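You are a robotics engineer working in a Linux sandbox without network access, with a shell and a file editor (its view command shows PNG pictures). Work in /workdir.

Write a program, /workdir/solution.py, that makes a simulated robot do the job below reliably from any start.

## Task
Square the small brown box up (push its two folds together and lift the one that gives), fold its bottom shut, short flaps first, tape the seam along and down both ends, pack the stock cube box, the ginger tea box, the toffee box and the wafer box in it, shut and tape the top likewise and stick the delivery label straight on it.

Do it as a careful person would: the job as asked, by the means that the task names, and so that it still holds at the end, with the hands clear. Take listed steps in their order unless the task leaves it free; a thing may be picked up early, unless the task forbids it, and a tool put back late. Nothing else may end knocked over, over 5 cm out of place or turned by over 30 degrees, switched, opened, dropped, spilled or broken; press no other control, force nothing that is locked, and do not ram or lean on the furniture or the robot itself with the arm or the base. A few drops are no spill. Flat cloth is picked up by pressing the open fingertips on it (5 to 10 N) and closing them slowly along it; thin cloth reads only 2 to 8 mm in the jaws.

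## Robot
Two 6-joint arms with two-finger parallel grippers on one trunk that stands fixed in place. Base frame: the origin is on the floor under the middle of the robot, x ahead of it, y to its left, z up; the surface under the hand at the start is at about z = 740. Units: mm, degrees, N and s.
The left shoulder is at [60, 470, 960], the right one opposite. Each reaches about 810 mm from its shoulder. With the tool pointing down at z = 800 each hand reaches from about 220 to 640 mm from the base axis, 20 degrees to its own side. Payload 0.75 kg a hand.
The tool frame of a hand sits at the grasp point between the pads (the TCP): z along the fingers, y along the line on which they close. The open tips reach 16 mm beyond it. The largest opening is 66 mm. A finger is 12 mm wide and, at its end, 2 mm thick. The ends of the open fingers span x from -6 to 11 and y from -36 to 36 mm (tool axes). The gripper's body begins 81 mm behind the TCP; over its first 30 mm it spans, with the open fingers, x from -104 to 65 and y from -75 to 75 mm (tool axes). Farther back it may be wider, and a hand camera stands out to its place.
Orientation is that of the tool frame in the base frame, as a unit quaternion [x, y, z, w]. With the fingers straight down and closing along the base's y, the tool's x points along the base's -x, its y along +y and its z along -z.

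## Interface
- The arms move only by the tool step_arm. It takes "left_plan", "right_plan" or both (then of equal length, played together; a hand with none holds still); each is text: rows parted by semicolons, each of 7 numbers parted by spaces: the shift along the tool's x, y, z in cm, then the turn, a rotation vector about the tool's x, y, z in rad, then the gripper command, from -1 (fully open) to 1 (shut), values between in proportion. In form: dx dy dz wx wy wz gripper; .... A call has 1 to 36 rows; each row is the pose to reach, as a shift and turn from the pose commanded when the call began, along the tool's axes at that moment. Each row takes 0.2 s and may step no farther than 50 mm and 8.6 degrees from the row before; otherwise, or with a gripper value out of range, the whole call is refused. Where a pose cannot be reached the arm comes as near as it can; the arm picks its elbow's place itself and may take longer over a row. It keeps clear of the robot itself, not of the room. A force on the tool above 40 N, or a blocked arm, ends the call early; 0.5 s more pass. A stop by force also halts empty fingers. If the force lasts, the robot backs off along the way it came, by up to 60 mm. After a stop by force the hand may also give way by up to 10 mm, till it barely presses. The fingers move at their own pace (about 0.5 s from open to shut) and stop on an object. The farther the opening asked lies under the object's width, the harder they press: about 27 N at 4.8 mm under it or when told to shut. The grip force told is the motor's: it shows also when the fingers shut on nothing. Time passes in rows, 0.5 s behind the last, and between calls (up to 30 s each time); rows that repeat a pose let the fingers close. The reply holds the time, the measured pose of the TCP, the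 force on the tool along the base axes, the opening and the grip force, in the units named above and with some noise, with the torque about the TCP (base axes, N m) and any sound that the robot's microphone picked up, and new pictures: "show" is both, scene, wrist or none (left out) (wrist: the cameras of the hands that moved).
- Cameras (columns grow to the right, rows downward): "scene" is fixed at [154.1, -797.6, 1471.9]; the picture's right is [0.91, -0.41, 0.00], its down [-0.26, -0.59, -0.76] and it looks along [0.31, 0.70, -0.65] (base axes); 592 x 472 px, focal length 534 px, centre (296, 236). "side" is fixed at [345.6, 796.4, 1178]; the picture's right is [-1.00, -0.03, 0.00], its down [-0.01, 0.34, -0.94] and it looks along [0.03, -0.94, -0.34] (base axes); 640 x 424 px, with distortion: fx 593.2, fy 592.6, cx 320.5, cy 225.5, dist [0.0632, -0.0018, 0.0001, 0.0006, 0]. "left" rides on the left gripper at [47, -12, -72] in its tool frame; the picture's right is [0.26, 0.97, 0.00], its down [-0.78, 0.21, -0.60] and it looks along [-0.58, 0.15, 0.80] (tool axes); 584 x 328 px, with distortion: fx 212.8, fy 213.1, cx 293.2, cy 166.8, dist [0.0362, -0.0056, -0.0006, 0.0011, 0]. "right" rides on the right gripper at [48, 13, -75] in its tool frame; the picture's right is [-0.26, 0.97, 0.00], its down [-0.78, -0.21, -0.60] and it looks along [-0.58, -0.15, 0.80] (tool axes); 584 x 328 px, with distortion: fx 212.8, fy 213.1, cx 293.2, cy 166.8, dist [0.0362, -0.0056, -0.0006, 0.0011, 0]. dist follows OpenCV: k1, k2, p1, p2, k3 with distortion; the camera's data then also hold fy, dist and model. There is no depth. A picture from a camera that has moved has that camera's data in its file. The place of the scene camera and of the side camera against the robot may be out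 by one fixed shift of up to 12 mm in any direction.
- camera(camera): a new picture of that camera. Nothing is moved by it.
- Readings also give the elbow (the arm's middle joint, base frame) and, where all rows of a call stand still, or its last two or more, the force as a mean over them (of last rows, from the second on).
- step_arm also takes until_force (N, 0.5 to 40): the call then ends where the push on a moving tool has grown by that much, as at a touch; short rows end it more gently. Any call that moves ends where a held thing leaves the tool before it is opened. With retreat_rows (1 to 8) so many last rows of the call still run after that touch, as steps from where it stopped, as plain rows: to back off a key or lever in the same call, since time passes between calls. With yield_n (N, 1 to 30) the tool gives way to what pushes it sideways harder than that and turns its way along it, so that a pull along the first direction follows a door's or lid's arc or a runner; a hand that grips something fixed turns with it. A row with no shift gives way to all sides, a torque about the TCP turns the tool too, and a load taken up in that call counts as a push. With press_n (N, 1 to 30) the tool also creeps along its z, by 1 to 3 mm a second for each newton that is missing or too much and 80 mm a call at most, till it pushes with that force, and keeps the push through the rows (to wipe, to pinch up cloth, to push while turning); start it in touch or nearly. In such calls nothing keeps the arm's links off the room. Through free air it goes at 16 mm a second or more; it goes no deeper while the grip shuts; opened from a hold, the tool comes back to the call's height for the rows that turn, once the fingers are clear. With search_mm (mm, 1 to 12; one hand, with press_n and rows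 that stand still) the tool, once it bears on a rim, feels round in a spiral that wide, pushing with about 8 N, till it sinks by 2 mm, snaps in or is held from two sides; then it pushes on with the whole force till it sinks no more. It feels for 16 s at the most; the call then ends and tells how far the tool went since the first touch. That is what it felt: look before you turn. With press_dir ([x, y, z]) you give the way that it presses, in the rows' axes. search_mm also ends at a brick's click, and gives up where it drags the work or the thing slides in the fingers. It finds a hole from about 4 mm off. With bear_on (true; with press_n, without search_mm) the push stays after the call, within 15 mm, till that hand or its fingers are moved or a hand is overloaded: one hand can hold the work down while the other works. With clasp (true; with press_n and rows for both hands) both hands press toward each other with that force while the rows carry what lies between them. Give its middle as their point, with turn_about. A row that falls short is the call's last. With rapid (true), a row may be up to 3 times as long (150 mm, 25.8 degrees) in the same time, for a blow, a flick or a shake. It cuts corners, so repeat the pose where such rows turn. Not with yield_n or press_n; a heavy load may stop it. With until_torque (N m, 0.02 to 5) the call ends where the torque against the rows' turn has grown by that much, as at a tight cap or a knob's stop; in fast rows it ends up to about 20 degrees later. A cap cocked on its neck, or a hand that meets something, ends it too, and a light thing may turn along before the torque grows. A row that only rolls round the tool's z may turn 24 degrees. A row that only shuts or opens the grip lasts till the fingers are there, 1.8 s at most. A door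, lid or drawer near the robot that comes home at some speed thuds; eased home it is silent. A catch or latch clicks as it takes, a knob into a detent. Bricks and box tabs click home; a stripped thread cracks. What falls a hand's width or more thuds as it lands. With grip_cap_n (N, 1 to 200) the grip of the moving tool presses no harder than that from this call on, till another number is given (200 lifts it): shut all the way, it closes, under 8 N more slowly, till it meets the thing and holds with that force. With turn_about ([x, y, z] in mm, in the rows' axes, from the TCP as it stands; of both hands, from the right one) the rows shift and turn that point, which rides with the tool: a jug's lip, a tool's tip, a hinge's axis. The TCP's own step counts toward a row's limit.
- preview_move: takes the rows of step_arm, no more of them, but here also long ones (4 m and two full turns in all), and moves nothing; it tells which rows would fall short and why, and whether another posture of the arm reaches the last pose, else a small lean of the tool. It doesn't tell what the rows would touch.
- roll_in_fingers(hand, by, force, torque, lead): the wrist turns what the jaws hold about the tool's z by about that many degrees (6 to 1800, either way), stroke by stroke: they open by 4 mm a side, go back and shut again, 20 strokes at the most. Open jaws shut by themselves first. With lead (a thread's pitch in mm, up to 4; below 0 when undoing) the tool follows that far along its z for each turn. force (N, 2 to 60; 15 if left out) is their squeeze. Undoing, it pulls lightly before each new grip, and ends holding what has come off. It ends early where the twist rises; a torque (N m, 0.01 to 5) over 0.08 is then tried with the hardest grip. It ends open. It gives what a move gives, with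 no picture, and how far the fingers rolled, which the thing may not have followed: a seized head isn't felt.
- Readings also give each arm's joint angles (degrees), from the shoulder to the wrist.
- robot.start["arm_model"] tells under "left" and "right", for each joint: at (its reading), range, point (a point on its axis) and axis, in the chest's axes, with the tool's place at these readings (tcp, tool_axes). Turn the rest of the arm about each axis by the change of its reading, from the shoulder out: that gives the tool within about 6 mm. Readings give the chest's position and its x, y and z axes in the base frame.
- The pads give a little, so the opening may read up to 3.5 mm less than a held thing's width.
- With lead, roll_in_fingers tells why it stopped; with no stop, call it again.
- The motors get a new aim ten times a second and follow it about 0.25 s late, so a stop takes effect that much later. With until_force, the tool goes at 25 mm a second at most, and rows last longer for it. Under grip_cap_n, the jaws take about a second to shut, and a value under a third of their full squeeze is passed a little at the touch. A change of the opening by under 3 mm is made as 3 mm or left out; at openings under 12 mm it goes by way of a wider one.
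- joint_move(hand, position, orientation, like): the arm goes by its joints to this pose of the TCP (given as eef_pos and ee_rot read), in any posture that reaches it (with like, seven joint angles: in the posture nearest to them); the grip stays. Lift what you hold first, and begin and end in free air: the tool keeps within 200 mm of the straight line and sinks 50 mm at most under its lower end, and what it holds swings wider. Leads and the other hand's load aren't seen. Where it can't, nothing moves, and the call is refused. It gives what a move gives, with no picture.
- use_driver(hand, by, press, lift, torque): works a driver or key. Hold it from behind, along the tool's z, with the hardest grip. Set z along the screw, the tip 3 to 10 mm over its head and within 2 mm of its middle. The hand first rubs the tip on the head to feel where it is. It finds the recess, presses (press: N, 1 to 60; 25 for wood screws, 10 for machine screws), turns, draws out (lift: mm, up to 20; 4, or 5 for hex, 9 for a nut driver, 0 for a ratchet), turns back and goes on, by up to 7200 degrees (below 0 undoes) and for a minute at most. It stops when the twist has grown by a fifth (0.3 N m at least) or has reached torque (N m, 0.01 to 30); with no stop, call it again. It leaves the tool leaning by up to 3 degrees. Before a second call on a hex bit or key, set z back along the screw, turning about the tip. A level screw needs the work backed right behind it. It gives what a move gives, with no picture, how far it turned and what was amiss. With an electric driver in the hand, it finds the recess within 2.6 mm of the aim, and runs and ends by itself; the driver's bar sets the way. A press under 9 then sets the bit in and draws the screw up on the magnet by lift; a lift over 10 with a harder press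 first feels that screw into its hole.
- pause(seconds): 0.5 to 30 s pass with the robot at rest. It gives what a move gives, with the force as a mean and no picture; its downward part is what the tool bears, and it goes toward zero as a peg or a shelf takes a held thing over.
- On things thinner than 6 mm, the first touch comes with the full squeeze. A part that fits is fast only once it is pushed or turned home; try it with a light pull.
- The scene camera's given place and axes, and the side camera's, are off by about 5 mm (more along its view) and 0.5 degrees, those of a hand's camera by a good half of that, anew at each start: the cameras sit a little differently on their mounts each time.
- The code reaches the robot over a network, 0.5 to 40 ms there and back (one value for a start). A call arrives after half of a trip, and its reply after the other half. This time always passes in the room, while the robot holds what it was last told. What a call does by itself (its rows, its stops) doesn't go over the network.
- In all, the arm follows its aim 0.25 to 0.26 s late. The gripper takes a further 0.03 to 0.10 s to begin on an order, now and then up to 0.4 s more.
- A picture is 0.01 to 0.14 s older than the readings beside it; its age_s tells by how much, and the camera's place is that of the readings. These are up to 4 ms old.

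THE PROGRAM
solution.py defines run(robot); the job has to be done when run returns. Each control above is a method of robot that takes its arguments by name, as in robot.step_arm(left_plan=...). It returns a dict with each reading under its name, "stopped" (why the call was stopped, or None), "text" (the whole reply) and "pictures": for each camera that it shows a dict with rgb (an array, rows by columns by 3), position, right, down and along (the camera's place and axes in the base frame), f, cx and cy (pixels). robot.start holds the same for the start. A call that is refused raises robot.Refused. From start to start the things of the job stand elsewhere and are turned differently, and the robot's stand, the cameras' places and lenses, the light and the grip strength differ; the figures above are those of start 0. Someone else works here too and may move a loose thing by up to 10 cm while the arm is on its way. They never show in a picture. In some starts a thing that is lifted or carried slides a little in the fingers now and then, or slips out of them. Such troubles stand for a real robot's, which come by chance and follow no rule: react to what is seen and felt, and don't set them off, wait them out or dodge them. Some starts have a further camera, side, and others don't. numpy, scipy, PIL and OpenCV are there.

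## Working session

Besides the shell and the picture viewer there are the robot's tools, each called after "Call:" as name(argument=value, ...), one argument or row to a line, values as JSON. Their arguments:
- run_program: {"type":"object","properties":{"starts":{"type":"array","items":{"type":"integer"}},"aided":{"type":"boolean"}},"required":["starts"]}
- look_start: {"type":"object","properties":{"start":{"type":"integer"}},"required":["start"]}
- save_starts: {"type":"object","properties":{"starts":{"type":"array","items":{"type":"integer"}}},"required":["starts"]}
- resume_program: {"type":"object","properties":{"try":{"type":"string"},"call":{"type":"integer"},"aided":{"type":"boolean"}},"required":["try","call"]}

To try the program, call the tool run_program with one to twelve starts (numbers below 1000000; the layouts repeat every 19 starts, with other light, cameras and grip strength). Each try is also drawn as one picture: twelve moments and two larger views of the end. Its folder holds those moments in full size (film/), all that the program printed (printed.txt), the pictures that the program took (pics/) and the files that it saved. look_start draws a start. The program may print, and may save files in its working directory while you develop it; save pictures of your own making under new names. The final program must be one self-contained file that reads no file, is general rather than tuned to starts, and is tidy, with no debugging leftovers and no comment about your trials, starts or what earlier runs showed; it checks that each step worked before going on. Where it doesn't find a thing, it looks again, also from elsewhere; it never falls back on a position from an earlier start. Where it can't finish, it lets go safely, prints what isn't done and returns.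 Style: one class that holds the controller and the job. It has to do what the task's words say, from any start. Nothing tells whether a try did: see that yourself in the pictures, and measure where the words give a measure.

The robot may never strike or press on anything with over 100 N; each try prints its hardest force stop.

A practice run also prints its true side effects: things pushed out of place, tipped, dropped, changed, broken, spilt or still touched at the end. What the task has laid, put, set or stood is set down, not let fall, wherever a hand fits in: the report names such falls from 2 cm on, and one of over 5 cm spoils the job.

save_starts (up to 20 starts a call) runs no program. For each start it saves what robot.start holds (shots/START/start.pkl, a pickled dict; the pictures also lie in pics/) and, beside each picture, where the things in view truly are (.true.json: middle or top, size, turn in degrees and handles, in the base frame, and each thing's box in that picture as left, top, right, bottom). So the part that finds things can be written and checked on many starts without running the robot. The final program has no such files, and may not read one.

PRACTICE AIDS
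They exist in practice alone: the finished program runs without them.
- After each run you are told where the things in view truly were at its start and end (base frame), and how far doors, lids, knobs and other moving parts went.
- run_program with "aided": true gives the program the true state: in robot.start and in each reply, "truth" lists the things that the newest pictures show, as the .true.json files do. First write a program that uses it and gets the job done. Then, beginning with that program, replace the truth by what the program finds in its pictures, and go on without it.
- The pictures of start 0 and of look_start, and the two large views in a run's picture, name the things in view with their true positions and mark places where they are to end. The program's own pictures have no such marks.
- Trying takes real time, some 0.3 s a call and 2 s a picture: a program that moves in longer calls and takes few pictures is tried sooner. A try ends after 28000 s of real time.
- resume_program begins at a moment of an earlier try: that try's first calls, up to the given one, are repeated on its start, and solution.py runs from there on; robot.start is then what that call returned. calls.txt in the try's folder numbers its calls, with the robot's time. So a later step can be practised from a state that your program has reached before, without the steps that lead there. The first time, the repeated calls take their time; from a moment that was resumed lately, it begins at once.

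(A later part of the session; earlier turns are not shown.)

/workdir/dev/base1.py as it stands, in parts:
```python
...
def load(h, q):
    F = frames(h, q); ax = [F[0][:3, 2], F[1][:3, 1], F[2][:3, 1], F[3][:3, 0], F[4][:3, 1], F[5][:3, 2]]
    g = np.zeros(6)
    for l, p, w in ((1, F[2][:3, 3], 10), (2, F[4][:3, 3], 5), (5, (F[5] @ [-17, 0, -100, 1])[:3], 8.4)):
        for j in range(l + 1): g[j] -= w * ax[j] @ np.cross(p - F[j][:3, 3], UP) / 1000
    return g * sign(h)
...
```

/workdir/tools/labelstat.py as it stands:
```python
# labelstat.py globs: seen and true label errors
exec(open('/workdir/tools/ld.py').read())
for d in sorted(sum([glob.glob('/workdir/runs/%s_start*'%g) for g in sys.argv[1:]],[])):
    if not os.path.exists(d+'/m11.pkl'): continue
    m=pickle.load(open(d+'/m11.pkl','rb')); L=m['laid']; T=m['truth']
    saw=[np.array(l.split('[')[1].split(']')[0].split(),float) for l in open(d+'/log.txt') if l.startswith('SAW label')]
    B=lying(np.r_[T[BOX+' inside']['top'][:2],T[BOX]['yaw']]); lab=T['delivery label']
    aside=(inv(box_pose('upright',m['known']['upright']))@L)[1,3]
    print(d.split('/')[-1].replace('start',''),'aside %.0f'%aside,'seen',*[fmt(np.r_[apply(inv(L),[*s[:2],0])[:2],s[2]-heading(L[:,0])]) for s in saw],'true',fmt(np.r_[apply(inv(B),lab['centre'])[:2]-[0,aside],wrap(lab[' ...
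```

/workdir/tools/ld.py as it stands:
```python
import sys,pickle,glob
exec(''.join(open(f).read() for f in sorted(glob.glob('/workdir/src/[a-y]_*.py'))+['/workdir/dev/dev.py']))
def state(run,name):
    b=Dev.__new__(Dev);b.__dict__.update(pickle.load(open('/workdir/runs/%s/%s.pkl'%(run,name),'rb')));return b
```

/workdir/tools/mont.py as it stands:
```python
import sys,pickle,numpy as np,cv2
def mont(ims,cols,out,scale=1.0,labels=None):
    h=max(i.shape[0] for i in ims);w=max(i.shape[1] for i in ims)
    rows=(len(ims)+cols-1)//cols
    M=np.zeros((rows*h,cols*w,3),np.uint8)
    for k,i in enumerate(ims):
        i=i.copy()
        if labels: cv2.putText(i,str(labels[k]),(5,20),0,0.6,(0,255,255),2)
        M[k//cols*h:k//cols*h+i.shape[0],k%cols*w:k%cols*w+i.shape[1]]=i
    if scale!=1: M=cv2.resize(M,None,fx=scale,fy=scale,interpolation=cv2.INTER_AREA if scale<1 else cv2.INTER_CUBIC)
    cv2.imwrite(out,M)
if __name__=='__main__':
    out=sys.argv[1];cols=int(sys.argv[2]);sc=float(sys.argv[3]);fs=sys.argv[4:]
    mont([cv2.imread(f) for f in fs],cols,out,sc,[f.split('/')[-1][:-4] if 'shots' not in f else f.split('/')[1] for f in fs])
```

Call:
run_program(
  starts=[247,248,249,250,251,252,253,255],
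  aided=true,
)

```text
start 247: the program ran to its end; ended at 1392 s after 510 calls; force stops 0; side effects: none; picture: runs/102_start247/film.png
truly, at the start (base frame, mm): small brown box middle [446.0, -216.0, 742.0], turned -52.0 degrees; stock cube box middle [340.0, 80.0, 755.0], turned -7.0 degrees; small brown box inside top [411.0, -243.0, 818.0], turned -52.0 degrees; ginger tea box middle [362.0, 188.0, 760.0], turned -79.0 degrees; toffee box middle [470.0, 8.0, 756.0], turned 137.0 degrees; wafer box middle [443.0, 196.0, 759.0], turned -95.0 degrees; delivery label middle [559.0, 233.0, 815.0], turned -60.0 degrees; small brown box left wall middle [425.0, -188.0, 748.0], turned to 2.0 degrees (shut 90.0, open 0.0); small brown box left bottom flap middle [357.0, -240.0, 748.0], turned to 0.0 degrees (shut 90.0, open 0.0); small brown box front bottom flap middle [376.0, -270.0, 742.0], turned to 0.0 degrees (shut 90.0, open 0.0); small brown box left top flap middle [492.0, -136.0, 748.0], turned to 0.0 degrees (shut 90.0, open 0.0); small brown box front top flap middle [516.0, -161.0, 742.0], turned to 0.0 degrees (shut 90.0, open 0.0); small brown box back wall middle [538.0, -334.0, 751.0], turned to 178.0 degrees (shut 90.0, open 0.0); small brown box back bottom flap middle [468.0, -389.0, 751.0], turned to 0.0 degrees (shut 90.0, open 0.0); small brown box back top flap middle [608.0, -280.0, 751.0], turned to 0.0 degrees (shut 90.0, open 0.0); small brown box right top flap middle [627.0, -310.0, 744.0], turned to -0.0 degrees (shut 90.0, open 0.0)
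truly, at the end (base frame, mm): small brown box middle [410.0, -46.0, 792.0], turned -34.0 degrees; stock cube box middle [343.0, -48.0, 762.0], turned 146.0 degrees; small brown box inside top [367.0, -110.0, 748.0], turned -34.0 degrees; ginger tea box middle [383.0, -179.0, 767.0], turned -32.0 degrees; toffee box middle [302.0, -120.0, 763.0], turned -35.0 degrees; wafer box middle [431.0, -109.0, 766.0], turned -32.0 degrees; delivery label middle [378.0, -89.0, 845.0], turned -124.0 degrees; small brown box back top flap middle [346.0, -143.0, 843.0], turned to 90.2 degrees (shut 90.0, open 0.0); red tape gun middle [493.0, -568.0, 769.0], turned 15.0 degrees; small brown box back wall middle [325.0, -175.0, 792.0], turned to 90.3 degrees (shut 90.0, open 0.0); small brown box right top flap middle [428.0, -151.0, 839.0], turned to 90.0 degrees (shut 90.0, open 0.0)
truly, parts that move: small brown box left wall turns from 90 (shut) to 0 (open) degrees: 2 at the start, 2 to 89.7 on the way, 89.7 at the end; small brown box left bottom flap turns from 90 (shut) to 0 (open) degrees: 0 at the start, 0 to 131.7 on the way, 89.7 at the end; small brown box front bottom flap turns from 90 (shut) to 0 (open) degrees: 0 at the start, -1.2 to 90.3 on the way, 90 at the end; small brown box left top flap turns from 90 (shut) to 0 (open) degrees: 0 at the start, 0 to 128.4 on the way, 90 at the end; small brown box front top flap turns from 90 (shut) to 0 (open) degrees: 0 at the start, -24.5 to 90.3 on the way, 90.3 at the end; small brown box back wall turns from 90 (shut) to 0 (open) degrees: 178 at the start, 90.3 to 178 on the way, 90.3 at the end; small brown box back bottom flap turns from 90 (shut) to 0 (open) degrees: 0 at the start, -11.1 to 90.3 on the way,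 90 at the end; small brown box back top flap turns from 90 (shut) to 0 (open) degrees: 0 at the start, -24.4 to 90.3 on the way, 90.2 at the end
The box is packed, taped and labelled.

start 248: the program ran to its end; ended at 2016 s after 695 calls; force stops 1, the hardest at 40 N; side effects: none; picture: runs/102_start248/film.png
truly, at the start (base frame, mm): small brown box middle [368.0, -128.0, 742.0], turned -64.0 degrees; stock cube box middle [301.0, 81.0, 755.0], turned 11.0 degrees; small brown box inside top [327.0, -147.0, 818.0], turned -64.0 degrees; ginger tea box middle [289.0, 215.0, 760.0], turned 27.0 degrees; toffee box middle [429.0, 60.0, 756.0], turned 164.0 degrees; wafer box middle [425.0, 203.0, 759.0], turned 168.0 degrees; delivery label middle [573.0, 167.0, 815.0], turned -78.0 degrees; small brown box left wall middle [352.0, -96.0, 748.0], turned to 2.0 degrees (shut 90.0, open 0.0); small brown box left bottom flap middle [276.0, -133.0, 748.0], turned to 0.0 degrees (shut 90.0, open 0.0); small brown box front bottom flap middle [288.0, -166.0, 742.0], turned to 0.0 degrees (shut 90.0, open 0.0); small brown box left top flap middle [429.0, -60.0, 748.0], turned to 0.0 degrees (shut 90.0, open 0.0); small brown box front top flap middle [448.0, -90.0, 742.0], turned to 0.0 degrees (shut 90.0, open 0.0); small brown box back wall middle [432.0, -263.0, 751.0], turned to 178.0 degrees (shut 90.0, open 0.0); small brown box back bottom flap middle [352.0, -302.0, 751.0], turned to 0.0 degrees (shut 90.0, open 0.0); small brown box back top flap middle [513.0, -225.0, 751.0], turned to 0.0 degrees (shut 90.0, open 0.0); small brown box right wall middle [448.0, -295.0, 744.0], turned to 2.0 degrees (shut 90.0, open 0.0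)
truly, at the end (base frame, mm): small brown box middle [393.0, -62.0, 792.0], turned -35.0 degrees; stock cube box middle [329.0, -61.0, 762.0], turned 143.0 degrees; small brown box inside top [349.0, -125.0, 748.0], turned -35.0 degrees; ginger tea box middle [370.0, -190.0, 767.0], turned 144.0 degrees; toffee box middle [280.0, -128.0, 763.0], turned 142.0 degrees; wafer box middle [413.0, -120.0, 766.0], turned -36.0 degrees; delivery label middle [362.0, -102.0, 845.0], turned -125.0 degrees; red tape gun middle [439.0, -522.0, 769.0], turned 25.0 degrees; small brown box back top flap middle [327.0, -157.0, 843.0], turned to 90.2 degrees (shut 90.0, open 0.0); small brown box right top flap middle [410.0, -167.0, 839.0], turned to 89.9 degrees (shut 90.0, open 0.0); small brown box back wall middle [305.0, -188.0, 792.0], turned to 90.3 degrees (shut 90.0, open 0.0); small brown box right wall middle [441.0, -189.0, 792.0], turned to 89.7 degrees (shut 90.0, open 0.0); small brown box front top flap middle [371.0, -93.0, 843.0], turned to 90.3 degrees (shut 90.0, open 0.0); small brown box left top flap middle [289.0, -83.0, 839.0], turned to 89.9 degrees (shut 90.0, open 0.0)
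truly, parts that move: small brown box left wall turns from 90 (shut) to 0 (open) degrees: 2 at the start, 2 to 92.8 on the way, 89.7 at the end; small brown box left bottom flap turns from 90 (shut) to 0 (open) degrees: 0 at the start, 0 to 122.7 on the way, 89.7 at the end; small brown box front bottom flap turns from 90 (shut) to 0 (open) degrees: 0 at the start, -1.5 to 90.3 on the way, 90 at the end; small brown box left top flap turns from 90 (shut) to 0 (open) degrees: 0 at the start, 0 to 120.5 on the way, 89.9 at the end; small brown box front top flap turns from 90 (shut) to 0 (open) degrees: 0 at the start, -20.4 to 90.3 on the way, 90.3 at the end; small brown box back wall turns from 90 (shut) to 0 (open) degrees: 178 at the start, 87.2 to 178 on the way, 90.3 at the end; small brown box back bottom flap turns from 90 (shut) to 0 (open) degrees: 0 at the start, -10.3 to 90.3 on the way, 90 at the end; small brown box back top flap turns from 90 (shut) to 0 (open) degrees: 0 at the start, -24.3 to 90.3 on the way, 90.2 at the end
Could not shut and tape its bottom: the tape gun keeps slipping.
Could not shut and tape its bottom: the tape was not cut.
The box is packed, taped and labelled.

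start 249: the program ran to its end; ended at 1567 s after 625 calls; force stops 0; side effects: none; picture: runs/102_start249/film.png
truly, at the start (base frame, mm): small brown box middle [386.0, -202.0, 742.0], turned -112.0 degrees; stock cube box middle [398.0, -23.0, 755.0], turned -160.0 degrees; small brown box inside top [344.0, -186.0, 818.0], turned -112.0 degrees; ginger tea box middle [384.0, 144.0, 760.0], turned -175.0 degrees; toffee box middle [347.0, 271.0, 756.0], turned 96.0 degrees; wafer box middle [610.0, -57.0, 759.0], turned -71.0 degrees; delivery label middle [572.0, 94.0, 815.0], turned -84.0 degrees; small brown box back wall middle [330.0, -341.0, 751.0], turned to 178.0 degrees (shut 90.0, open 0.0); small brown box left wall middle [399.0, -170.0, 748.0], turned to 2.0 degrees (shut 90.0, open 0.0); small brown box back top flap middle [412.0, -374.0, 751.0], turned to 0.0 degrees (shut 90.0, open 0.0); small brown box front top flap middle [468.0, -235.0, 742.0], turned to 0.0 degrees (shut 90.0, open 0.0); small brown box left top flap middle [478.0, -201.0, 748.0], turned to 0.0 degrees (shut 90.0, open 0.0); small brown box back bottom flap middle [247.0, -308.0, 751.0], turned to 0.0 degrees (shut 90.0, open 0.0); small brown box right wall middle [317.0, -374.0, 744.0], turned to 2.0 degrees (shut 90.0, open 0.0); small brown box front bottom flap middle [303.0, -169.0, 742.0], turned to 0.0 degrees (shut 90.0, open 0.0); small brown box left bottom flap middle [320.0, -138.0, 748.0], turned to 0.0 degrees (shut 90.0, open 0.0)
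truly, at the end (base frame, mm): small brown box middle [384.0, -39.0, 792.0], turned -32.0 degrees; stock cube box middle [332.0, -46.0, 762.0], turned 146.0 degrees; small brown box inside top [343.0, -104.0, 748.0], turned -32.0 degrees; ginger tea box middle [420.0, -96.0, 767.0], turned 147.0 degrees; toffee box middle [282.0, -113.0, 763.0], turned -33.0 degrees; wafer box middle [374.0, -163.0, 766.0], turned -35.0 degrees; delivery label middle [359.0, -79.0, 845.0], turned -122.0 degrees; small brown box back top flap middle [323.0, -137.0, 843.0], turned to 90.2 degrees (shut 90.0, open 0.0); small brown box back wall middle [303.0, -169.0, 792.0], turned to 90.2 degrees (shut 90.0, open 0.0); small brown box right wall middle [439.0, -163.0, 792.0], turned to 89.8 degrees (shut 90.0, open 0.0)
truly, parts that move: small brown box back wall turns from 90 (shut) to 0 (open) degrees: 178 at the start, 87 to 178 on the way, 90.2 at the end; small brown box left wall turns from 90 (shut) to 0 (open) degrees: 2 at the start, 2 to 93 on the way, 89.8 at the end; small brown box back top flap turns from 90 (shut) to 0 (open) degrees: 0 at the start, -24.3 to 90.3 on the way, 90.2 at the end; small brown box front top flap turns from 90 (shut) to 0 (open) degrees: 0 at the start, -18.1 to 90.3 on the way, 90.2 at the end; small brown box left top flap turns from 90 (shut) to 0 (open) degrees: 0 at the start, 0 to 116.2 on the way, 89.9 at the end; small brown box back bottom flap turns from 90 (shut) to 0 (open) degrees: 0 at the start, -9.5 to 90.3 on the way, 90 at the end; small brown box right wall turns from 90 (shut) to 0 (open) degrees: 2 at the start, 2 to 93 on the way, 89.8 at the end; small brown box front bottom flap turns from 90 (shut) to 0 (open) degrees: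 0 at the start, -1.5 to 90 on the way, 90 at the end
Could not shut and tape the top: a move was stopped in row 23 (right hand): the held thing left the tool; the commanded pose is now the measured one.
Could not find what has fallen: the tape gun is not to be seen.
Could not find what has fallen: the tape gun is not to be seen.
Could not find what has fallen: the tape gun is not to be seen.
Could not find what has fallen: the tape gun is not to be seen.
Could not shut and tape the top: the tape gun is not to be seen.
Could not find what has fallen: the tape gun is not to be seen.
Could not find what has fallen: the tape gun is not to be seen.
Could not find what has fallen: the tape gun is not to be seen.
Could not find what has fallen: the tape gun is not to be seen.
The box is packed, taped and labelled.

start 250: the program ran to its end; ended at 1355 s after 485 calls; force stops 0; side effects: none; picture: runs/102_start250/film.png
truly, at the start (base frame, mm): small brown box middle [356.0, -117.0, 742.0], turned -97.0 degrees; stock cube box middle [529.0, 57.0, 755.0], turned 93.0 degrees; small brown box inside top [312.0, -111.0, 818.0], turned -97.0 degrees; ginger tea box middle [285.0, 196.0, 760.0], turned 4.0 degrees; toffee box middle [396.0, 128.0, 756.0], turned -12.0 degrees; wafer box middle [391.0, 269.0, 759.0], turned -67.0 degrees; delivery label middle [520.0, 202.0, 815.0], turned -76.0 degrees; small brown box left bottom flap middle [277.0, -71.0, 748.0], turned to 0.0 degrees (shut 90.0, open 0.0); small brown box front bottom flap middle [268.0, -106.0, 742.0], turned to 0.0 degrees (shut 90.0, open 0.0); small brown box left wall middle [361.0, -82.0, 748.0], turned to 2.0 degrees (shut 90.0, open 0.0); label feeder middle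 [545.0, 208.0, 777.0], turned -76.0 degrees; small brown box left top flap middle [445.0, -93.0, 748.0], turned to 0.0 degrees (shut 90.0, open 0.0); small brown box back bottom flap middle [249.0, -254.0, 751.0], turned to 0.0 degrees (shut 90.0, open 0.0); small brown box front top flap middle [444.0, -128.0, 742.0], turned to 0.0 degrees (shut 90.0, open 0.0); small brown box back wall middle [337.0, -266.0, 751.0], turned to 178.0 degrees (shut 90.0, open 0.0); small brown box right bottom flap middle [248.0, -290.0, 744.0], turned to -0.0 degrees (shut 90.0, open 0.0)
truly, at the end (base frame, mm): small brown box middle [393.0, -55.0, 792.0], turned -35.0 degrees; stock cube box middle [331.0, -52.0, 762.0], turned 145.0 degrees; small brown box inside top [349.0, -118.0, 748.0], turned -35.0 degrees; ginger tea box middle [375.0, -184.0, 767.0], turned 148.0 degrees; toffee box middle [283.0, -121.0, 763.0], turned -35.0 degrees; wafer box middle [424.0, -119.0, 766.0], turned -31.0 degrees; delivery label middle [366.0, -93.0, 845.0], turned -126.0 degrees; red tape gun middle [418.0, -510.0, 769.0], turned 19.0 degrees; small brown box back top flap middle [327.0, -150.0, 843.0], turned to 90.2 degrees (shut 90.0, open 0.0); small brown box right top flap middle [410.0, -160.0, 839.0], turned to 90.0 degrees (shut 90.0, open 0.0); small brown box back wall middle [305.0, -181.0, 792.0], turned to 90.2 degrees (shut 90.0, open 0.0); small brown box right wall middle [441.0, -182.0, 792.0], turned to 89.8 degrees (shut 90.0, open 0.0)
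truly, parts that move: small brown box left bottom flap turns from 90 (shut) to 0 (open) degrees: 0 at the start, 0 to 125.3 on the way, 89.7 at the end; small brown box front bottom flap turns from 90 (shut) to 0 (open) degrees: 0 at the start, -1.4 to 90.3 on the way, 90 at the end; small brown box left wall turns from 90 (shut) to 0 (open) degrees: 2 at the start, 2 to 90.7 on the way, 89.8 at the end; small brown box left top flap turns from 90 (shut) to 0 (open) degrees: 0 at the start, 0 to 115.7 on the way, 90 at the end; small brown box back bottom flap turns from 90 (shut) to 0 (open) degrees: 0 at the start, -10.7 to 90.3 on the way, 90 at the end; small brown box front top flap turns from 90 (shut) to 0 (open) degrees: 0 at the start, -24.6 to 90.3 on the way, 90.3 at the end; small brown box back wall turns from 90 (shut) to 0 (open) degrees: 178 at the start, 89.4 to 178 on the way, 90.2 at the end; small brown box right bottom flap turns from 90 (shut) to 0 (open) degrees: -0 at the start, -0 to 124.1 on the way, 89.7 at the end
Could not pack 1 of the goods: a move was stopped in row 5 (left hand): the held thing left the tool; the commanded pose is now the measured one.
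The box is packed, taped and labelled.

start 251: the program ran to its end; ended at 1386 s after 494 calls; force stops 0; side effects: none; picture: runs/102_start251/film.png
truly, at the start (base frame, mm): small brown box middle [401.0, -155.0, 742.0], turned -88.0 degrees; stock cube box middle [257.0, 144.0, 755.0], turned -22.0 degrees; small brown box inside top [356.0, -157.0, 818.0], turned -88.0 degrees; ginger tea box middle [259.0, 260.0, 760.0], turned 14.0 degrees; toffee box middle [431.0, 61.0, 756.0], turned 32.0 degrees; wafer box middle [412.0, 203.0, 759.0], turned -18.0 degrees; delivery label middle [546.0, 126.0, 815.0], turned -71.0 degrees; small brown box front bottom flap middle [312.0, -159.0, 742.0], turned to 0.0 degrees (shut 90.0, open 0.0); small brown box left wall middle [399.0, -120.0, 748.0], turned to 2.0 degrees (shut 90.0, open 0.0); small brown box left bottom flap middle [314.0, -124.0, 748.0], turned to 0.0 degrees (shut 90.0, open 0.0); small brown box back wall middle [407.0, -305.0, 751.0], turned to 178.0 degrees (shut 90.0, open 0.0); small brown box back bottom flap middle [318.0, -309.0, 751.0], turned to 0.0 degrees (shut 90.0, open 0.0); small brown box front top flap middle [490.0, -152.0, 742.0], turned to 0.0 degrees (shut 90.0, open 0.0); small brown box left top flap middle [484.0, -117.0, 748.0], turned to 0.0 degrees (shut 90.0, open 0.0); small brown box back top flap middle [496.0, -302.0, 751.0], turned to 0.0 degrees (shut 90.0, open 0.0); label feeder middle [570.0, 135.0, 777.0], turned -71.0 degrees
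truly, at the end (base frame, mm): small brown box middle [387.0, -56.0, 792.0], turned -38.0 degrees; stock cube box middle [326.0, -51.0, 762.0], turned 142.0 degrees; small brown box inside top [340.0, -116.0, 748.0], turned -38.0 degrees; ginger tea box middle [406.0, -111.0, 767.0], turned -39.0 degrees; toffee box middle [279.0, -117.0, 763.0], turned 144.0 degrees; wafer box middle [357.0, -177.0, 766.0], turned 142.0 degrees; delivery label middle [356.0, -89.0, 845.0], turned -129.0 degrees; red tape gun middle [422.0, -495.0, 769.0], turned 0.0 degrees; small brown box back top flap middle [316.0, -147.0, 843.0], turned to 90.2 degrees (shut 90.0, open 0.0); small brown box right top flap middle [398.0, -162.0, 839.0], turned to 90.0 degrees (shut 90.0, open 0.0); small brown box back wall middle [293.0, -177.0, 792.0], turned to 90.1 degrees (shut 90.0, open 0.0); small brown box right wall middle [428.0, -185.0, 792.0], turned to 89.9 degrees (shut 90.0, open 0.0); small brown box front top flap middle [364.0, -86.0, 843.0], turned to 90.3 degrees (shut 90.0, open 0.0)
truly, parts that move: small brown box front bottom flap turns from 90 (shut) to 0 (open) degrees: 0 at the start, -1.5 to 90.3 on the way, 90 at the end; small brown box left wall turns from 90 (shut) to 0 (open) degrees: 2 at the start, 2 to 89.9 on the way, 89.9 at the end; small brown box left bottom flap turns from 90 (shut) to 0 (open) degrees: 0 at the start, 0 to 125.7 on the way, 89.7 at the end; small brown box back wall turns from 90 (shut) to 0 (open) degrees: 178 at the start, 90.1 to 178 on the way, 90.1 at the end; small brown box back bottom flap turns from 90 (shut) to 0 (open) degrees: 0 at the start, -9.4 to 90.3 on the way, 90 at the end; small brown box front top flap turns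 from 90 (shut) to 0 (open) degrees: 0 at the start, -24.8 to 90.3 on the way, 90.3 at the end; small brown box left top flap turns from 90 (shut) to 0 (open) degrees: 0 at the start, 0 to 122.9 on the way, 90 at the end; small brown box back top flap turns from 90 (shut) to 0 (open) degrees: 0 at the start, -25.1 to 90.3 on the way, 90.2 at the end
The box is packed, taped and labelled.

start 252: the program ran to its end; ended at 1460 s after 541 calls; force stops 0; side effects: none; picture: runs/102_start252/film.png
truly, at the start (base frame, mm): small brown box middle [322.0, -156.0, 742.0], turned -75.0 degrees; stock cube box middle [264.0, 54.0, 755.0], turned -14.0 degrees; small brown box inside top [279.0, -168.0, 818.0], turned -75.0 degrees; ginger tea box middle [252.0, 188.0, 760.0], turned -7.0 degrees; toffee box middle [401.0, 119.0, 756.0], turned 4.0 degrees; wafer box middle [391.0, 267.0, 759.0], turned -93.0 degrees; delivery label middle [526.0, 86.0, 815.0], turned -72.0 degrees; small brown box left wall middle [313.0, -122.0, 748.0], turned to 2.0 degrees (shut 90.0, open 0.0); small brown box front top flap middle [408.0, -132.0, 742.0], turned to 0.0 degrees (shut 90.0, open 0.0); small brown box back wall middle [361.0, -300.0, 751.0], turned to 178.0 degrees (shut 90.0, open 0.0); small brown box left top flap middle [395.0, -100.0, 748.0], turned to 0.0 degrees (shut 90.0, open 0.0); small brown box back top flap middle [447.0, -277.0, 751.0], turned to 0.0 degrees (shut 90.0, open 0.0); small brown box front bottom flap middle [236.0, -179.0, 742.0], turned to 0.0 degrees (shut 90.0, open 0.0); small brown box left bottom flap middle [231.0, -144.0, 748.0], turned to 0.0 degrees (shut 90.0, open 0.0); small brown box back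 bottom flap middle [276.0, -324.0, 751.0], turned to 0.0 degrees (shut 90.0, open 0.0); label feeder middle [551.0, 94.0, 777.0], turned -72.0 degrees
truly, at the end (base frame, mm): small brown box middle [396.0, -63.0, 792.0], turned -32.0 degrees; stock cube box middle [336.0, -66.0, 762.0], turned -33.0 degrees; small brown box inside top [355.0, -128.0, 748.0], turned -32.0 degrees; ginger tea box middle [423.0, -118.0, 767.0], turned 145.0 degrees; toffee box middle [293.0, -135.0, 763.0], turned -31.0 degrees; wafer box middle [375.0, -185.0, 766.0], turned -32.0 degrees; delivery label middle [370.0, -108.0, 845.0], turned -123.0 degrees; red tape gun middle [373.0, -542.0, 769.0], turned -3.0 degrees; small brown box back top flap middle [335.0, -161.0, 843.0], turned to 90.2 degrees (shut 90.0, open 0.0); small brown box back wall middle [314.0, -193.0, 792.0], turned to 90.2 degrees (shut 90.0, open 0.0); small brown box right top flap middle [417.0, -167.0, 839.0], turned to 90.0 degrees (shut 90.0, open 0.0); small brown box right wall middle [450.0, -188.0, 792.0], turned to 89.8 degrees (shut 90.0, open 0.0); small brown box front top flap middle [376.0, -95.0, 843.0], turned to 90.3 degrees (shut 90.0, open 0.0); small brown box left top flap middle [293.0, -88.0, 839.0], turned to 90.0 degrees (shut 90.0, open 0.0)
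truly, parts that move: small brown box left wall turns from 90 (shut) to 0 (open) degrees: 2 at the start, 2 to 89.8 on the way, 89.8 at the end; small brown box front top flap turns from 90 (shut) to 0 (open) degrees: 0 at the start, -25.5 to 90.3 on the way, 90.3 at the end; small brown box back wall turns from 90 (shut) to 0 (open) degrees: 178 at the start, 90.2 to 178 on the way, 90.2 at the end; small brown box left top flap turns from 90 (shut) to 0 (open) degrees: 0 at the start, 0 to 121.1 on the way, 90 at the end; small brown box back top flap turns from 90 (shut) to 0 (open) degrees: 0 at the start, -24.7 to 90.3 on the way, 90.2 at the end; small brown box front bottom flap turns from 90 (shut) to 0 (open) degrees: 0 at the start, -1.5 to 90.3 on the way, 90 at the end; small brown box left bottom flap turns from 90 (shut) to 0 (open) degrees: 0 at the start, 0 to 122.9 on the way, 89.7 at the end; small brown box back bottom flap turns from 90 (shut) to 0 (open) degrees: 0 at the start, -11.3 to 90.3 on the way, 90 at the end
Could not pack 1 of the goods: the right hand cannot get at its work.
The box is packed, taped and labelled.

start 253: the program ran to its end; ended at 1803 s after 681 calls; force stops 0; side effects: none; picture: runs/102_start253/film.png
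truly, at the start (base frame, mm): small brown box middle [356.0, -196.0, 742.0], turned -115.0 degrees; stock cube box middle [252.0, 14.0, 755.0], turned 0.0 degrees; small brown box inside top [316.0, -177.0, 818.0], turned -115.0 degrees; ginger tea box middle [346.0, 242.0, 760.0], turned 15.0 degrees; toffee box middle [355.0, -10.0, 756.0], turned -8.0 degrees; wafer box middle [325.0, 135.0, 759.0], turned 126.0 degrees; delivery label middle [493.0, 44.0, 815.0], turned -73.0 degrees; small brown box back wall middle [293.0, -332.0, 751.0], turned to 178.0 degrees (shut 90.0, open 0.0); small brown box left wall middle [371.0, -164.0, 748.0], turned to 2.0 degrees (shut 90.0, open 0.0); small brown box back top flap middle [374.0, -370.0, 751.0], turned to 0.0 degrees (shut 90.0, open 0.0); small brown box back bottom flap middle [213.0, -295.0, 751.0], turned to 0.0 degrees (shut 90.0, open 0.0); small brown box left bottom flap middle [294.0, -128.0, 748.0], turned to 0.0 degrees (shut 90.0, open 0.0); small brown box right wall middle [278.0, -364.0, 744.0], turned to 2.0 degrees (shut 90.0, open 0.0); small brown box front top flap middle [437.0, -234.0, 742.0], turned to 0.0 degrees (shut 90.0, open 0.0); small brown box front bottom flap middle [276.0, -159.0, 742.0], turned to 0.0 degrees (shut 90.0, open 0.0); small brown box left top flap middle [448.0, -200.0, 748.0], turned to 0.0 degrees (shut 90.0, open 0.0)
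truly, at the end (base frame, mm): small brown box middle [303.0, -155.0, 792.0], turned -1.0 degrees; stock cube box middle [252.0, -187.0, 762.0], turned -1.0 degrees; small brown box inside top [302.0, -232.0, 748.0], turned -1.0 degrees; ginger tea box middle [353.0, -193.0, 767.0], turned -179.0 degrees; toffee box middle [255.0, -274.0, 763.0], turned -3.0 degrees; wafer box middle [356.0, -275.0, 766.0], turned 177.0 degrees; delivery label middle [303.0, -197.0, 845.0], turned -91.0 degrees; small brown box back top flap middle [301.0, -270.0, 843.0], turned to 90.2 degrees (shut 90.0, open 0.0); small brown box back wall middle [301.0, -309.0, 792.0], turned to 90.3 degrees (shut 90.0, open 0.0); small brown box left top flap middle [228.0, -230.0, 839.0], turned to 89.9 degrees (shut 90.0, open 0.0); small brown box right top flap middle [376.0, -233.0, 839.0], turned to 89.9 degrees (shut 90.0, open 0.0); small brown box front top flap middle [303.0, -193.0, 843.0], turned to 90.2 degrees (shut 90.0, open 0.0); small brown box left wall middle [190.0, -230.0, 792.0], turned to 89.7 degrees (shut 90.0, open 0.0); small brown box right wall middle [414.0, -234.0, 792.0], turned to 89.7 degrees (shut 90.0, open 0.0); small brown box back bottom flap middle [301.0, -270.0, 742.0], turned to 90.0 degrees (shut 90.0, open 0.0); small brown box left bottom flap middle [228.0, -230.0, 745.0], turned to 89.7 degrees (shut 90.0, open 0.0)
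truly, parts that move: small brown box back wall turns from 90 (shut) to 0 (open) degrees: 178 at the start, 86.2 to 178 on the way, 90.3 at the end; small brown box left wall turns from 90 (shut) to 0 (open) degrees: 2 at the start, 2 to 93.8 on the way, 89.7 at the end; small brown box back top flap turns from 90 (shut) to 0 (open) degrees: 0 at the start, -23.6 to 90.3 on the way, 90.2 at the end; small brown box back bottom flap turns from 90 (shut) to 0 (open) degrees: 0 at the start, -10.2 to 90.3 on the way, 90 at the end; small brown box left bottom flap turns from 90 (shut) to 0 (open) degrees: 0 at the start, 0 to 115.4 on the way, 89.7 at the end; small brown box right wall turns from 90 (shut) to 0 (open) degrees: 2 at the start, 2 to 93.8 on the way, 89.7 at the end; small brown box front top flap turns from 90 (shut) to 0 (open) degrees: 0 at the start, -20.2 to 90.3 on the way, 90.2 at the end; small brown box front bottom flap turns from 90 (shut) to 0 (open) degrees: 0 at the start, -1.5 to 90.3 on the way, 90 at the end
Could not square the box: a move was stopped in row 7 (left hand): the held thing left the tool; the commanded pose is now the measured one.
Could not shut and tape its bottom: a move is out of reach.
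Could not shut and tape the top: a move was stopped in row 31 (right hand): the held thing left the tool; the commanded pose is now the measured one.
Could not find what has fallen: the tape gun is not to be seen.
Could not find what has fallen: the tape gun is not to be seen.
Could not find what has fallen: the tape gun is not to be seen.
Could not find what has fallen: the tape gun is not to be seen.
The box is packed, taped and labelled.

start 255: the program ran to its end; ended at 1416 s after 517 calls; force stops 0; side effects: none; picture: runs/102_start255/film.png
truly, at the start (base frame, mm): small brown box middle [414.0, -150.0, 742.0], turned -74.0 degrees; stock cube box middle [296.0, 34.0, 755.0], turned 15.0 degrees; small brown box inside top [371.0, -163.0, 818.0], turned -74.0 degrees; ginger tea box middle [241.0, 159.0, 760.0], turned -3.0 degrees; toffee box middle [415.0, 35.0, 756.0], turned -84.0 degrees; wafer box middle [404.0, 218.0, 759.0], turned 154.0 degrees; delivery label middle [540.0, 58.0, 815.0], turned -55.0 degrees; small brown box left bottom flap middle [322.0, -140.0, 748.0], turned to 0.0 degrees (shut 90.0, open 0.0); small brown box front bottom flap middle [328.0, -175.0, 742.0], turned to 0.0 degrees (shut 90.0, open 0.0); small brown box left wall middle [404.0, -116.0, 748.0], turned to 2.0 degrees (shut 90.0, open 0.0); label feeder middle [561.0, 73.0, 777.0], turned -55.0 degrees; small brown box back bottom flap middle [371.0, -319.0, 751.0], turned to 0.0 degrees (shut 90.0, open 0.0); small brown box back wall middle [456.0, -294.0, 751.0], turned to 178.0 degrees (shut 90.0, open 0.0); small brown box left top flap middle [485.0, -93.0, 748.0], turned to 0.0 degrees (shut 90.0, open 0.0); small brown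 box front top flap middle [499.0, -125.0, 742.0], turned to 0.0 degrees (shut 90.0, open 0.0); small brown box right bottom flap middle [384.0, -352.0, 744.0], turned to -0.0 degrees (shut 90.0, open 0.0)
truly, at the end (base frame, mm): small brown box middle [309.0, -144.0, 792.0], turned -1.0 degrees; stock cube box middle [256.0, -179.0, 762.0], turned 179.0 degrees; small brown box inside top [307.0, -221.0, 748.0], turned -1.0 degrees; ginger tea box middle [361.0, -264.0, 767.0], turned -178.0 degrees; toffee box middle [255.0, -259.0, 763.0], turned 180.0 degrees; wafer box middle [359.0, -181.0, 766.0], turned -179.0 degrees; delivery label middle [302.0, -192.0, 845.0], turned -90.0 degrees; small brown box back top flap middle [307.0, -260.0, 843.0], turned to 90.2 degrees (shut 90.0, open 0.0); small brown box back wall middle [306.0, -298.0, 792.0], turned to 90.2 degrees (shut 90.0, open 0.0); small brown box right top flap middle [381.0, -222.0, 839.0], turned to 90.0 degrees (shut 90.0, open 0.0); small brown box left top flap middle [234.0, -220.0, 839.0], turned to 90.0 degrees (shut 90.0, open 0.0); red tape gun middle [437.0, -518.0, 769.0], turned -2.0 degrees; small brown box front top flap middle [308.0, -182.0, 843.0], turned to 90.3 degrees (shut 90.0, open 0.0); small brown box right wall middle [419.0, -223.0, 792.0], turned to 89.8 degrees (shut 90.0, open 0.0); small brown box left wall middle [196.0, -219.0, 792.0], turned to 89.8 degrees (shut 90.0, open 0.0); small brown box back bottom flap middle [307.0, -260.0, 742.0], turned to 90.0 degrees (shut 90.0, open 0.0)
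truly, parts that move: small brown box left bottom flap turns from 90 (shut) to 0 (open) degrees: 0 at the start, 0 to 129.8 on the way, 89.7 at the end; small brown box front bottom flap turns from 90 (shut) to 0 (open) degrees: 0 at the start, -1.5 to 90.3 on the way, 90 at the end; small brown box left wall turns from 90 (shut) to 0 (open) degrees: 2 at the start, 2 to 91.2 on the way, 89.8 at the end; small brown box back bottom flap turns from 90 (shut) to 0 (open) degrees: 0 at the start, -10.5 to 90.3 on the way, 90 at the end; small brown box back wall turns from 90 (shut) to 0 (open) degrees: 178 at the start, 88.8 to 178 on the way, 90.2 at the end; small brown box left top flap turns from 90 (shut) to 0 (open) degrees: 0 at the start, 0 to 123.5 on the way, 90 at the end; small brown box front top flap turns from 90 (shut) to 0 (open) degrees: 0 at the start, -24.2 to 90.3 on the way, 90.3 at the end; small brown box right bottom flap turns from 90 (shut) to 0 (open) degrees: -0 at the start, -0 to 127.4 on the way, 89.7 at the end
The box is packed, taped and labelled.
```

```bash
cd /workdir && cp bak/final100.py solution.py; python3 tools/labelstat.py 102; echo; for s in 249 253; do echo == $s; n=$(grep "TROUBLE.*top.*held thing" runs/102_start$s/log.txt | head -1 | cut -d' ' -f2); ./lg 102_start$s $((n-6)) $((n+22)) | cut -c1-200; python3 -c "
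import pickle
m=pickle.load(open('runs/102_start$s/m11.pkl','rb')); print(m['truth']['red tape gun'], m['gun_home'], m['dropped'], m['n'])"; done
```

```text
102_247 aside 28 seen [-6 -7 -1] [-5 -5 0] true [-3 -4 0]; 102_248 aside 28 seen [-6 11 1] [1 -11 -0] [1 -11 -0] true [-3 -2 0]; 102_249 aside 28 seen [1 -1 -1] [-0 13 -1] true [0 2 0]; 102_250 aside 28 seen [-2 -1 -0] [-1 2 -1] true [-0 2 -1]; 102_251 aside 28 seen [-4 1 0] [-6 3 -2] true [-4 3 -1]; 102_252 aside 28 seen [1 -6 0] [-2 -1 -2] true [2 -3 -1]; 102_253 aside 28 seen [1 7 1] [1 8 -0] true [0 7 0]; 102_255 aside 28 seen [-6 0 0] [-7 0 0] true [-6 1 1]; 
== 249
493 tape/roll:2110 R [168 11 1008] e[1 -1 -4] F[-1 0 -7] w22.7 phi 62 t92 roller [-169 -6 40] fk [-149 -1 45] box [0 -7 0]
494 seal/tape:2170 L [423 24 941] e[0 -1 1] F[5 -3 -2]
495 reach/travel:1098 R [449 -277 1147] e[-1 1 -1] F[3 4 -2] w21.9 red t [443 -288 1101] y80 t92
496 reach/travel:1098 R [496 -418 1108] e[-2 0 0] F[-4 2 -4] w21.9 red t [461 -385 1114] y123 t79
497 reach/travel:1098 R [453 -567 1028] e[56 76 101] F[0 0 0] small [385 -40 792] y-32 t90 stock [333 -48 762] y146 t0 ginge [421 -98 767] y147 t0 toffe [283 -115 763] y-33 t0 wafer [375 -165 766] y-3
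> 497 heard: thud
> 497 stopped in row 23 (right hand): the held thing left the tool
TROUBLE 499 shut and tape the top RuntimeError('a move was stopped in row 23 (right hand): the held thing left the tool
MARK T500 call 500
501 let_go/jaws:2313 R [452 -566 1028] e[0 0 0] F[-1 0 -2] g0
fit 506 see/fit:1302 [ 742.3 -526.5 169.3 3. ] hits [0] of [1] doubt 40.0
TROUBLE 508 find what has fallen RuntimeError('the tape gun is not to be seen') ['find_fallen:1928', 'find_gun:2037', 'see:2451', 'see:1306']
MARK T509 call 509
fit 513 see/fit:1302 [ 1157.4 -1246.4 -45.7 0. ] hits [0] of [10] doubt 40.0
TROUBLE 515 find what has fallen RuntimeError('the tape gun is not to be seen') ['find_fallen:1928', 'find_gun:2037', 'see:2451', 'see:1306']
MARK T516 call 516
fit 520 see/fit:1302 [ 192.4 -1106.4 -105.7 0. ] hits [0] of [10] doubt 40.0
{'name': 'red tape gun', 'centre': [484.0, -169.0, 814.0], 'size': [307.0, 125.0, 58.0], 'yaw': 32.0, 'tilt': 90, 'foot_top_z': [707.0, 922.0], 'handles': [[414.0, -213.0, 861.0]], 'n': 617, 'ref': array([ 485., -169.,  815.,   32.,   90.])} [ 406.71567539 -588.23699683    5.37166917    0.        ] {'tape gun': 'right'} 623
== 253
69 square/lay_out/make_room/cleared/<genexpr>/shift_goods/lift_goods/take/settle:1423 L [343 -4 806] e[0 3 -4] F[-1 0 1]
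fit 70 square/lay_out/make_room/cleared/<genexpr>/shift_goods/lift_goods/take/unmoved:1424 [365.9 -11.1 -7.3 0. ] hits [87] of [88] doubt 0.2
71 square/lay_out/make_room/cleared/<genexpr>/shift_goods/lift_goods/take:1425 L [350 -7 767] e[-1 2 -2] F[-3 3 1]
72 square/lay_out/make_room/cleared/<genexpr>/shift_goods/lift_goods/take/jaws:1426 L [353 -8 766] e[1 1 -3] F[0 1 -1] w47.8 g6 toffe [355 -8 756] y-7 t0
73 square/lay_out/make_room/cleared/<genexpr>/shift_goods/lift_goods:1489 L [341 -4 839] e[5 2 -38] F[1 0 -2] w36.6 toffe [347 -4 756] y-5 t0
> 73 stopped in row 7 (left hand): the held thing left the tool
74 square/lay_out/make_room/cleared/<genexpr>/shift_goods/lift_goods/anchor:1056 L [339 -5 839] e[-1 -1 0] F[0 -2 -1] w26.9
75 square/lay_out/make_room/cleared/<genexpr>/shift_goods/lift_goods/anchor:1056 R [259 -366 1045] e[0 -1 -3] F[2 2 0]
TROUBLE 75 square the box RuntimeError('a move was stopped in row 7 (left hand): the held thing left the tool
MARK T76 call 76
77 let_go/jaws:2313 L [340 -5 840] e[-1 -1 0] F[0 0 -1] g0
fit 81 see/fit:1302 [360.3 -6.8 175.3 0. ] hits [30] of [30] doubt 1.4
SAW toffee box [360 -7 175 0] error [13 -3 0]
fit 83 see/fit:1302 [ 334.2 -265.8 -114.7] hits [123] of [164] doubt 0.4
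SAW flat [334 -266 -115] error [10 -2 0]
fit 85 square/lay_out/make_room/cleared/<genexpr>/shift_goods/lift_goods/take/see/fit:1302 [358.6 -5.1 -4.5 0. ] hits [63] of [63] doubt 0.3
SAW toffee box [359 -5 -5 0] error [12 -1 0]
87 square/lay_out/make_room/cleared/<genexpr>/shift_goods/lift_goods/take:1422 L [335 -5 813] e[0 -1 3] F[0 1 1]
88 square/lay_out/make_room/cleared/<genexpr>/shift_goods/lift_goods/take/settle:1423 L [335 -2 809] e[0 1 -2] F[1 -1 1]
fit 89 square/lay_out/make_room/cleared/<genexpr>/shift_goods/lift_goods/take/unmoved:1424 [358.4 -4.4 -4.6 0. ] hits [86] of [86] doubt 0.2
90 square/lay_out/make_room/cleared/<genexpr>/shift_goods/lift_goods/take:1425 L [346 -7 772] e[2 -3 3] F[-2 5 1]
91 square/lay_out/make_room/cleared/<genexpr>/shift_goods/lift_goods/take/jaws:1426 L [348 -8 772] e[4 -4 3] F[0 0 1] w47.8 g6 toffe [348 -7 756] y-4 t0
92 square/lay_out/make_room/cleared/<genexpr>/shift_goods/lift_goods:1489 L [329 -2 878] e[2 1 1] F[1 1 -2] w47.8 toffe [327 -1 862] y-4 t1
93 square/lay_out/make_room/cleared/<genexpr>/shift_goods/put/reach/travel:1098 L [497 268 883] e[1 1 0] F[4 -2 -1] w47.8 toffe [491 275 866] y60 t1
94 square/lay_out/make_room/cleared/<genexpr>/shift_goods/put:1439 L [496 269 817] e[0 1 3] F[1 0 2] w47.8 toffe [490 275 801] y60 t1
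95 square/lay_out/make_room/cleared/<genexpr>/shift_goods/put/settle:1440 L [495 269 812] e[-1 2 -2] F[0 0 1] w47.8 toffe [489 276 795] y60 t1
96 square/lay_out/make_room/cleared/<genexpr>/shift_goods/put:1441 L [496 270 772] e[0 3 0] F[-3 0 4] w47.9 toffe [490 276 756] y61 t0
97 square/lay_out/make_room/cleared/<genexpr>/shift_goods/put/jaws:1443 L [497 269 771] e[1 2 -2] F[1 0 1] w65.8 g0
{'name': 'red tape gun', 'centre': [685.0, -378.0, 767.0], 'size': [307.0, 125.0, 58.0], 'yaw': -6.0, 'tilt': 174, 'foot_top_z': [725.0, 810.0], 'handles': [[594.0, -350.0, 761.0]], 'n': 631, 'ref': array([ 685., -378.,  767.,   -6.,  174.])} [ 403.44314623 -574.42982203   28.14186919    0.        ] {'tape gun': 'right'} 679
```

```bash
cd /workdir && grep -n "TROUBLE" runs/102_start253/log.txt | cut -c1-200; ls runs/102_start249/pics | grep png | tail -50 | tr '\n' ' '; echo; ls runs/102_start253/pics | grep png | tail -30 | tr '\n' ' '; cat tools/crop.py
```

```text
73:TROUBLE 75 square the box RuntimeError('a move was stopped in row 7 (left hand): the held thing left the tool; the commanded pose is now the measured one') ['square:1728', 'lay_out:1721', 'make_roo
227:TROUBLE 210 shut and tape its bottom RuntimeError('a move is out of reach') ['seal:2212', 'tape:2165', 'roll:2110', 'move:1051']
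642:TROUBLE 583 shut and tape the top RuntimeError('a move was stopped in row 31 (right hand): the held thing left the tool; the commanded pose is now the measured one') ['seal:2212', 'tape:2172', 'pu
658:TROUBLE 598 find what has fallen RuntimeError('the tape gun is not to be seen') ['find_fallen:1928', 'find_gun:2037', 'see:2451', 'see:1306']
672:TROUBLE 611 find what has fallen RuntimeError('the tape gun is not to be seen') ['find_fallen:1928', 'find_gun:2037', 'see:2451', 'see:1306']
684:TROUBLE 622 find what has fallen RuntimeError('the tape gun is not to be seen') ['find_fallen:1928', 'find_gun:2037', 'see:2451', 'see:1306']
692:TROUBLE 629 find what has fallen RuntimeError('the tape gun is not to be seen') ['find_fallen:1928', 'find_gun:2037', 'see:2451', 'see:1306']
451_right.png 458_right.png 467_right.png 476_right.png 483_right.png 489_right.png 504_right.png 512_right.png 514_right.png 517_right.png 521_right.png 530_right.png 535_right.png 542_right.png 553_scene.png 559_right.png 562_scene.png 566_right.png 569_scene.png 573_right.png 575_right.png 578_scene.png 582_right.png 584_right.png 587_scene.png 591_right.png 593_right.png 595_right.png 597_right.png 605_right.png 607_right.png 609_right.png 610_scene.png 615_right.png 618_scene.png 622_right.png 625_scene.png 629_right.png 632_scene.png 636_right.png 639_scene.png 643_right.png 645_right.png 647_right.png 649_right.png 651_left.png 659_right.png 661_right.png 664_right.png 677_right.png 
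623_right.png 629_right.png 641_scene.png 647_right.png 649_right.png 652_right.png 655_right.png 656_scene.png 660_right.png 662_right.png 665_right.png 668_right.png 669_scene.png 673_right.png 675_right.png 678_right.png 680_scene.png 684_right.png 687_scene.png 691_right.png 693_right.png 695_right.png 697_right.png 699_left.png 701_right.png 710_right.png 718_right.png 722_right.png 725_right.png 737_right.png # crop.py cols half scale files...: crops round the projected point (default the work place) using the .pk camera
import sys,pickle,numpy as np,cv2,os
sys.path.insert(0,'/workdir/tools')
from mont import mont
cols,half,sc=int(sys.argv[1]),int(sys.argv[2]),float(sys.argv[3]);P=np.array(eval(os.environ.get('P','385,-150,900')));ims=[]
for f in sys.argv[4:]:
    p=pickle.load(open(f.rsplit('.',1)[0]+'.pk','rb'))['p'];d=P-p['position'];z=d@p['along'];u=int(p['cx']+p['f']*(d@p['right'])/z);v=int(p['cy']+p['f']*(d@p['down'])/z)
    im=np.pad(p['rgb'][:,:,::-1],((400,400),(400,400),(0,0)))[400+v-half:400+v+half,400+u-half:400+u+half]
    ims.append(cv2.resize((255*(im/255.)**.75).astype(np.uint8),None,fx=sc,fy=sc,interpolation=cv2.INTER_CUBIC))
mont(ims,cols,'/workdir/view/a.png',labels=[f.split('start')[-1].rsplit('.',1)[0] for f in sys.argv[4:]])
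```

```bash
cd /workdir && python3 - <<'E'
import cv2,numpy as np,sys
sys.path.insert(0,'tools')
from mont import mont
fs=['249/pics/553_scene','249/pics/559_right','249/pics/573_right','253/pics/641_scene','253/pics/647_right','253/pics/649_right','253/pics/652_right','253/pics/655_right','253/pics/660_right']
ims=[cv2.imread('runs/102_start%s.png'%f) for f in fs]
ims=[cv2.resize(i,(int(i.shape[1]*328/i.shape[0]),328)) for i in ims]
mont(ims,3,'view/a.png',labels=fs)
E
./lg 102_start253 578 612 | cut -c1-170
```

```text
578 seal/tape:2170 L [419 19 941] e[1 0 1] F[4 -3 -1] w65.8
579 reach/travel:1098 R [497 -348 1146] e[2 -4 -1] F[3 2 -3] w21.8 red t [482 -347 1102] y100 t90
580 reach/travel:1098 R [595 -497 1239] e[0 0 -1] F[-4 2 -5] w21.8 red t [564 -459 1265] y118 t98
> 581 heard: thud
> 581 stopped in row 31 (right hand): the held thing left the tool
TROUBLE 583 shut and tape the top RuntimeError('a move was stopped in row 31 (right hand): the held thing left the tool
MARK T584 call 584
585 let_go/jaws:2313 R [471 -630 955] e[0 0 1] F[1 1 -1] g0
586 go_to_any/travel:1084 L [299 449 1090] e[-1 -1 0] F[3 -1 2] w65.8 red t [688 -391 768] y-3 t174
fit 590 see/fit:1302 [ 550.6 -1030. -65.6 0. ] hits [0] of [0] doubt 40.0
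fit 592 see/fit:1302 [ 460.6 -800. 120.6 0. ] hits [0 0] of [34 8] doubt 40.0
fit 595 see/fit:1302 [ 240.6 -650. 4.4 0. ] hits [0 0] of [0 0] doubt 40.0
fit 598 see/fit:1302 [ 410.6 -785. 46.8 0. ] hits [0 0] of [81 0] doubt 40.0
TROUBLE 598 find what has fallen RuntimeError('the tape gun is not to be seen') ['find_fallen:1928', 'find_gun:2037', 'see:2451', 'see:1306']
MARK T599 call 599
fit 603 see/fit:1302 [ 550.6 -950. -95.6 0. ] hits [0] of [0] doubt 40.0
fit 605 see/fit:1302 [ 205.6 -517.6 81.9 0. ] hits [0 0] of [0 0] doubt 40.0
fit 608 see/fit:1302 [ 390.6 -520. 24.4 0. ] hits [0 0] of [0 30] doubt 40.0
fit 611 see/fit:1302 [ 530.6 -750. 64.4 0. ] hits [0 0] of [0 0] doubt 40.0
TROUBLE 611 find what has fallen RuntimeError('the tape gun is not to be seen') ['find_fallen:1928', 'find_gun:2037', 'see:2451', 'see:1306']
MARK T612 call 612
```

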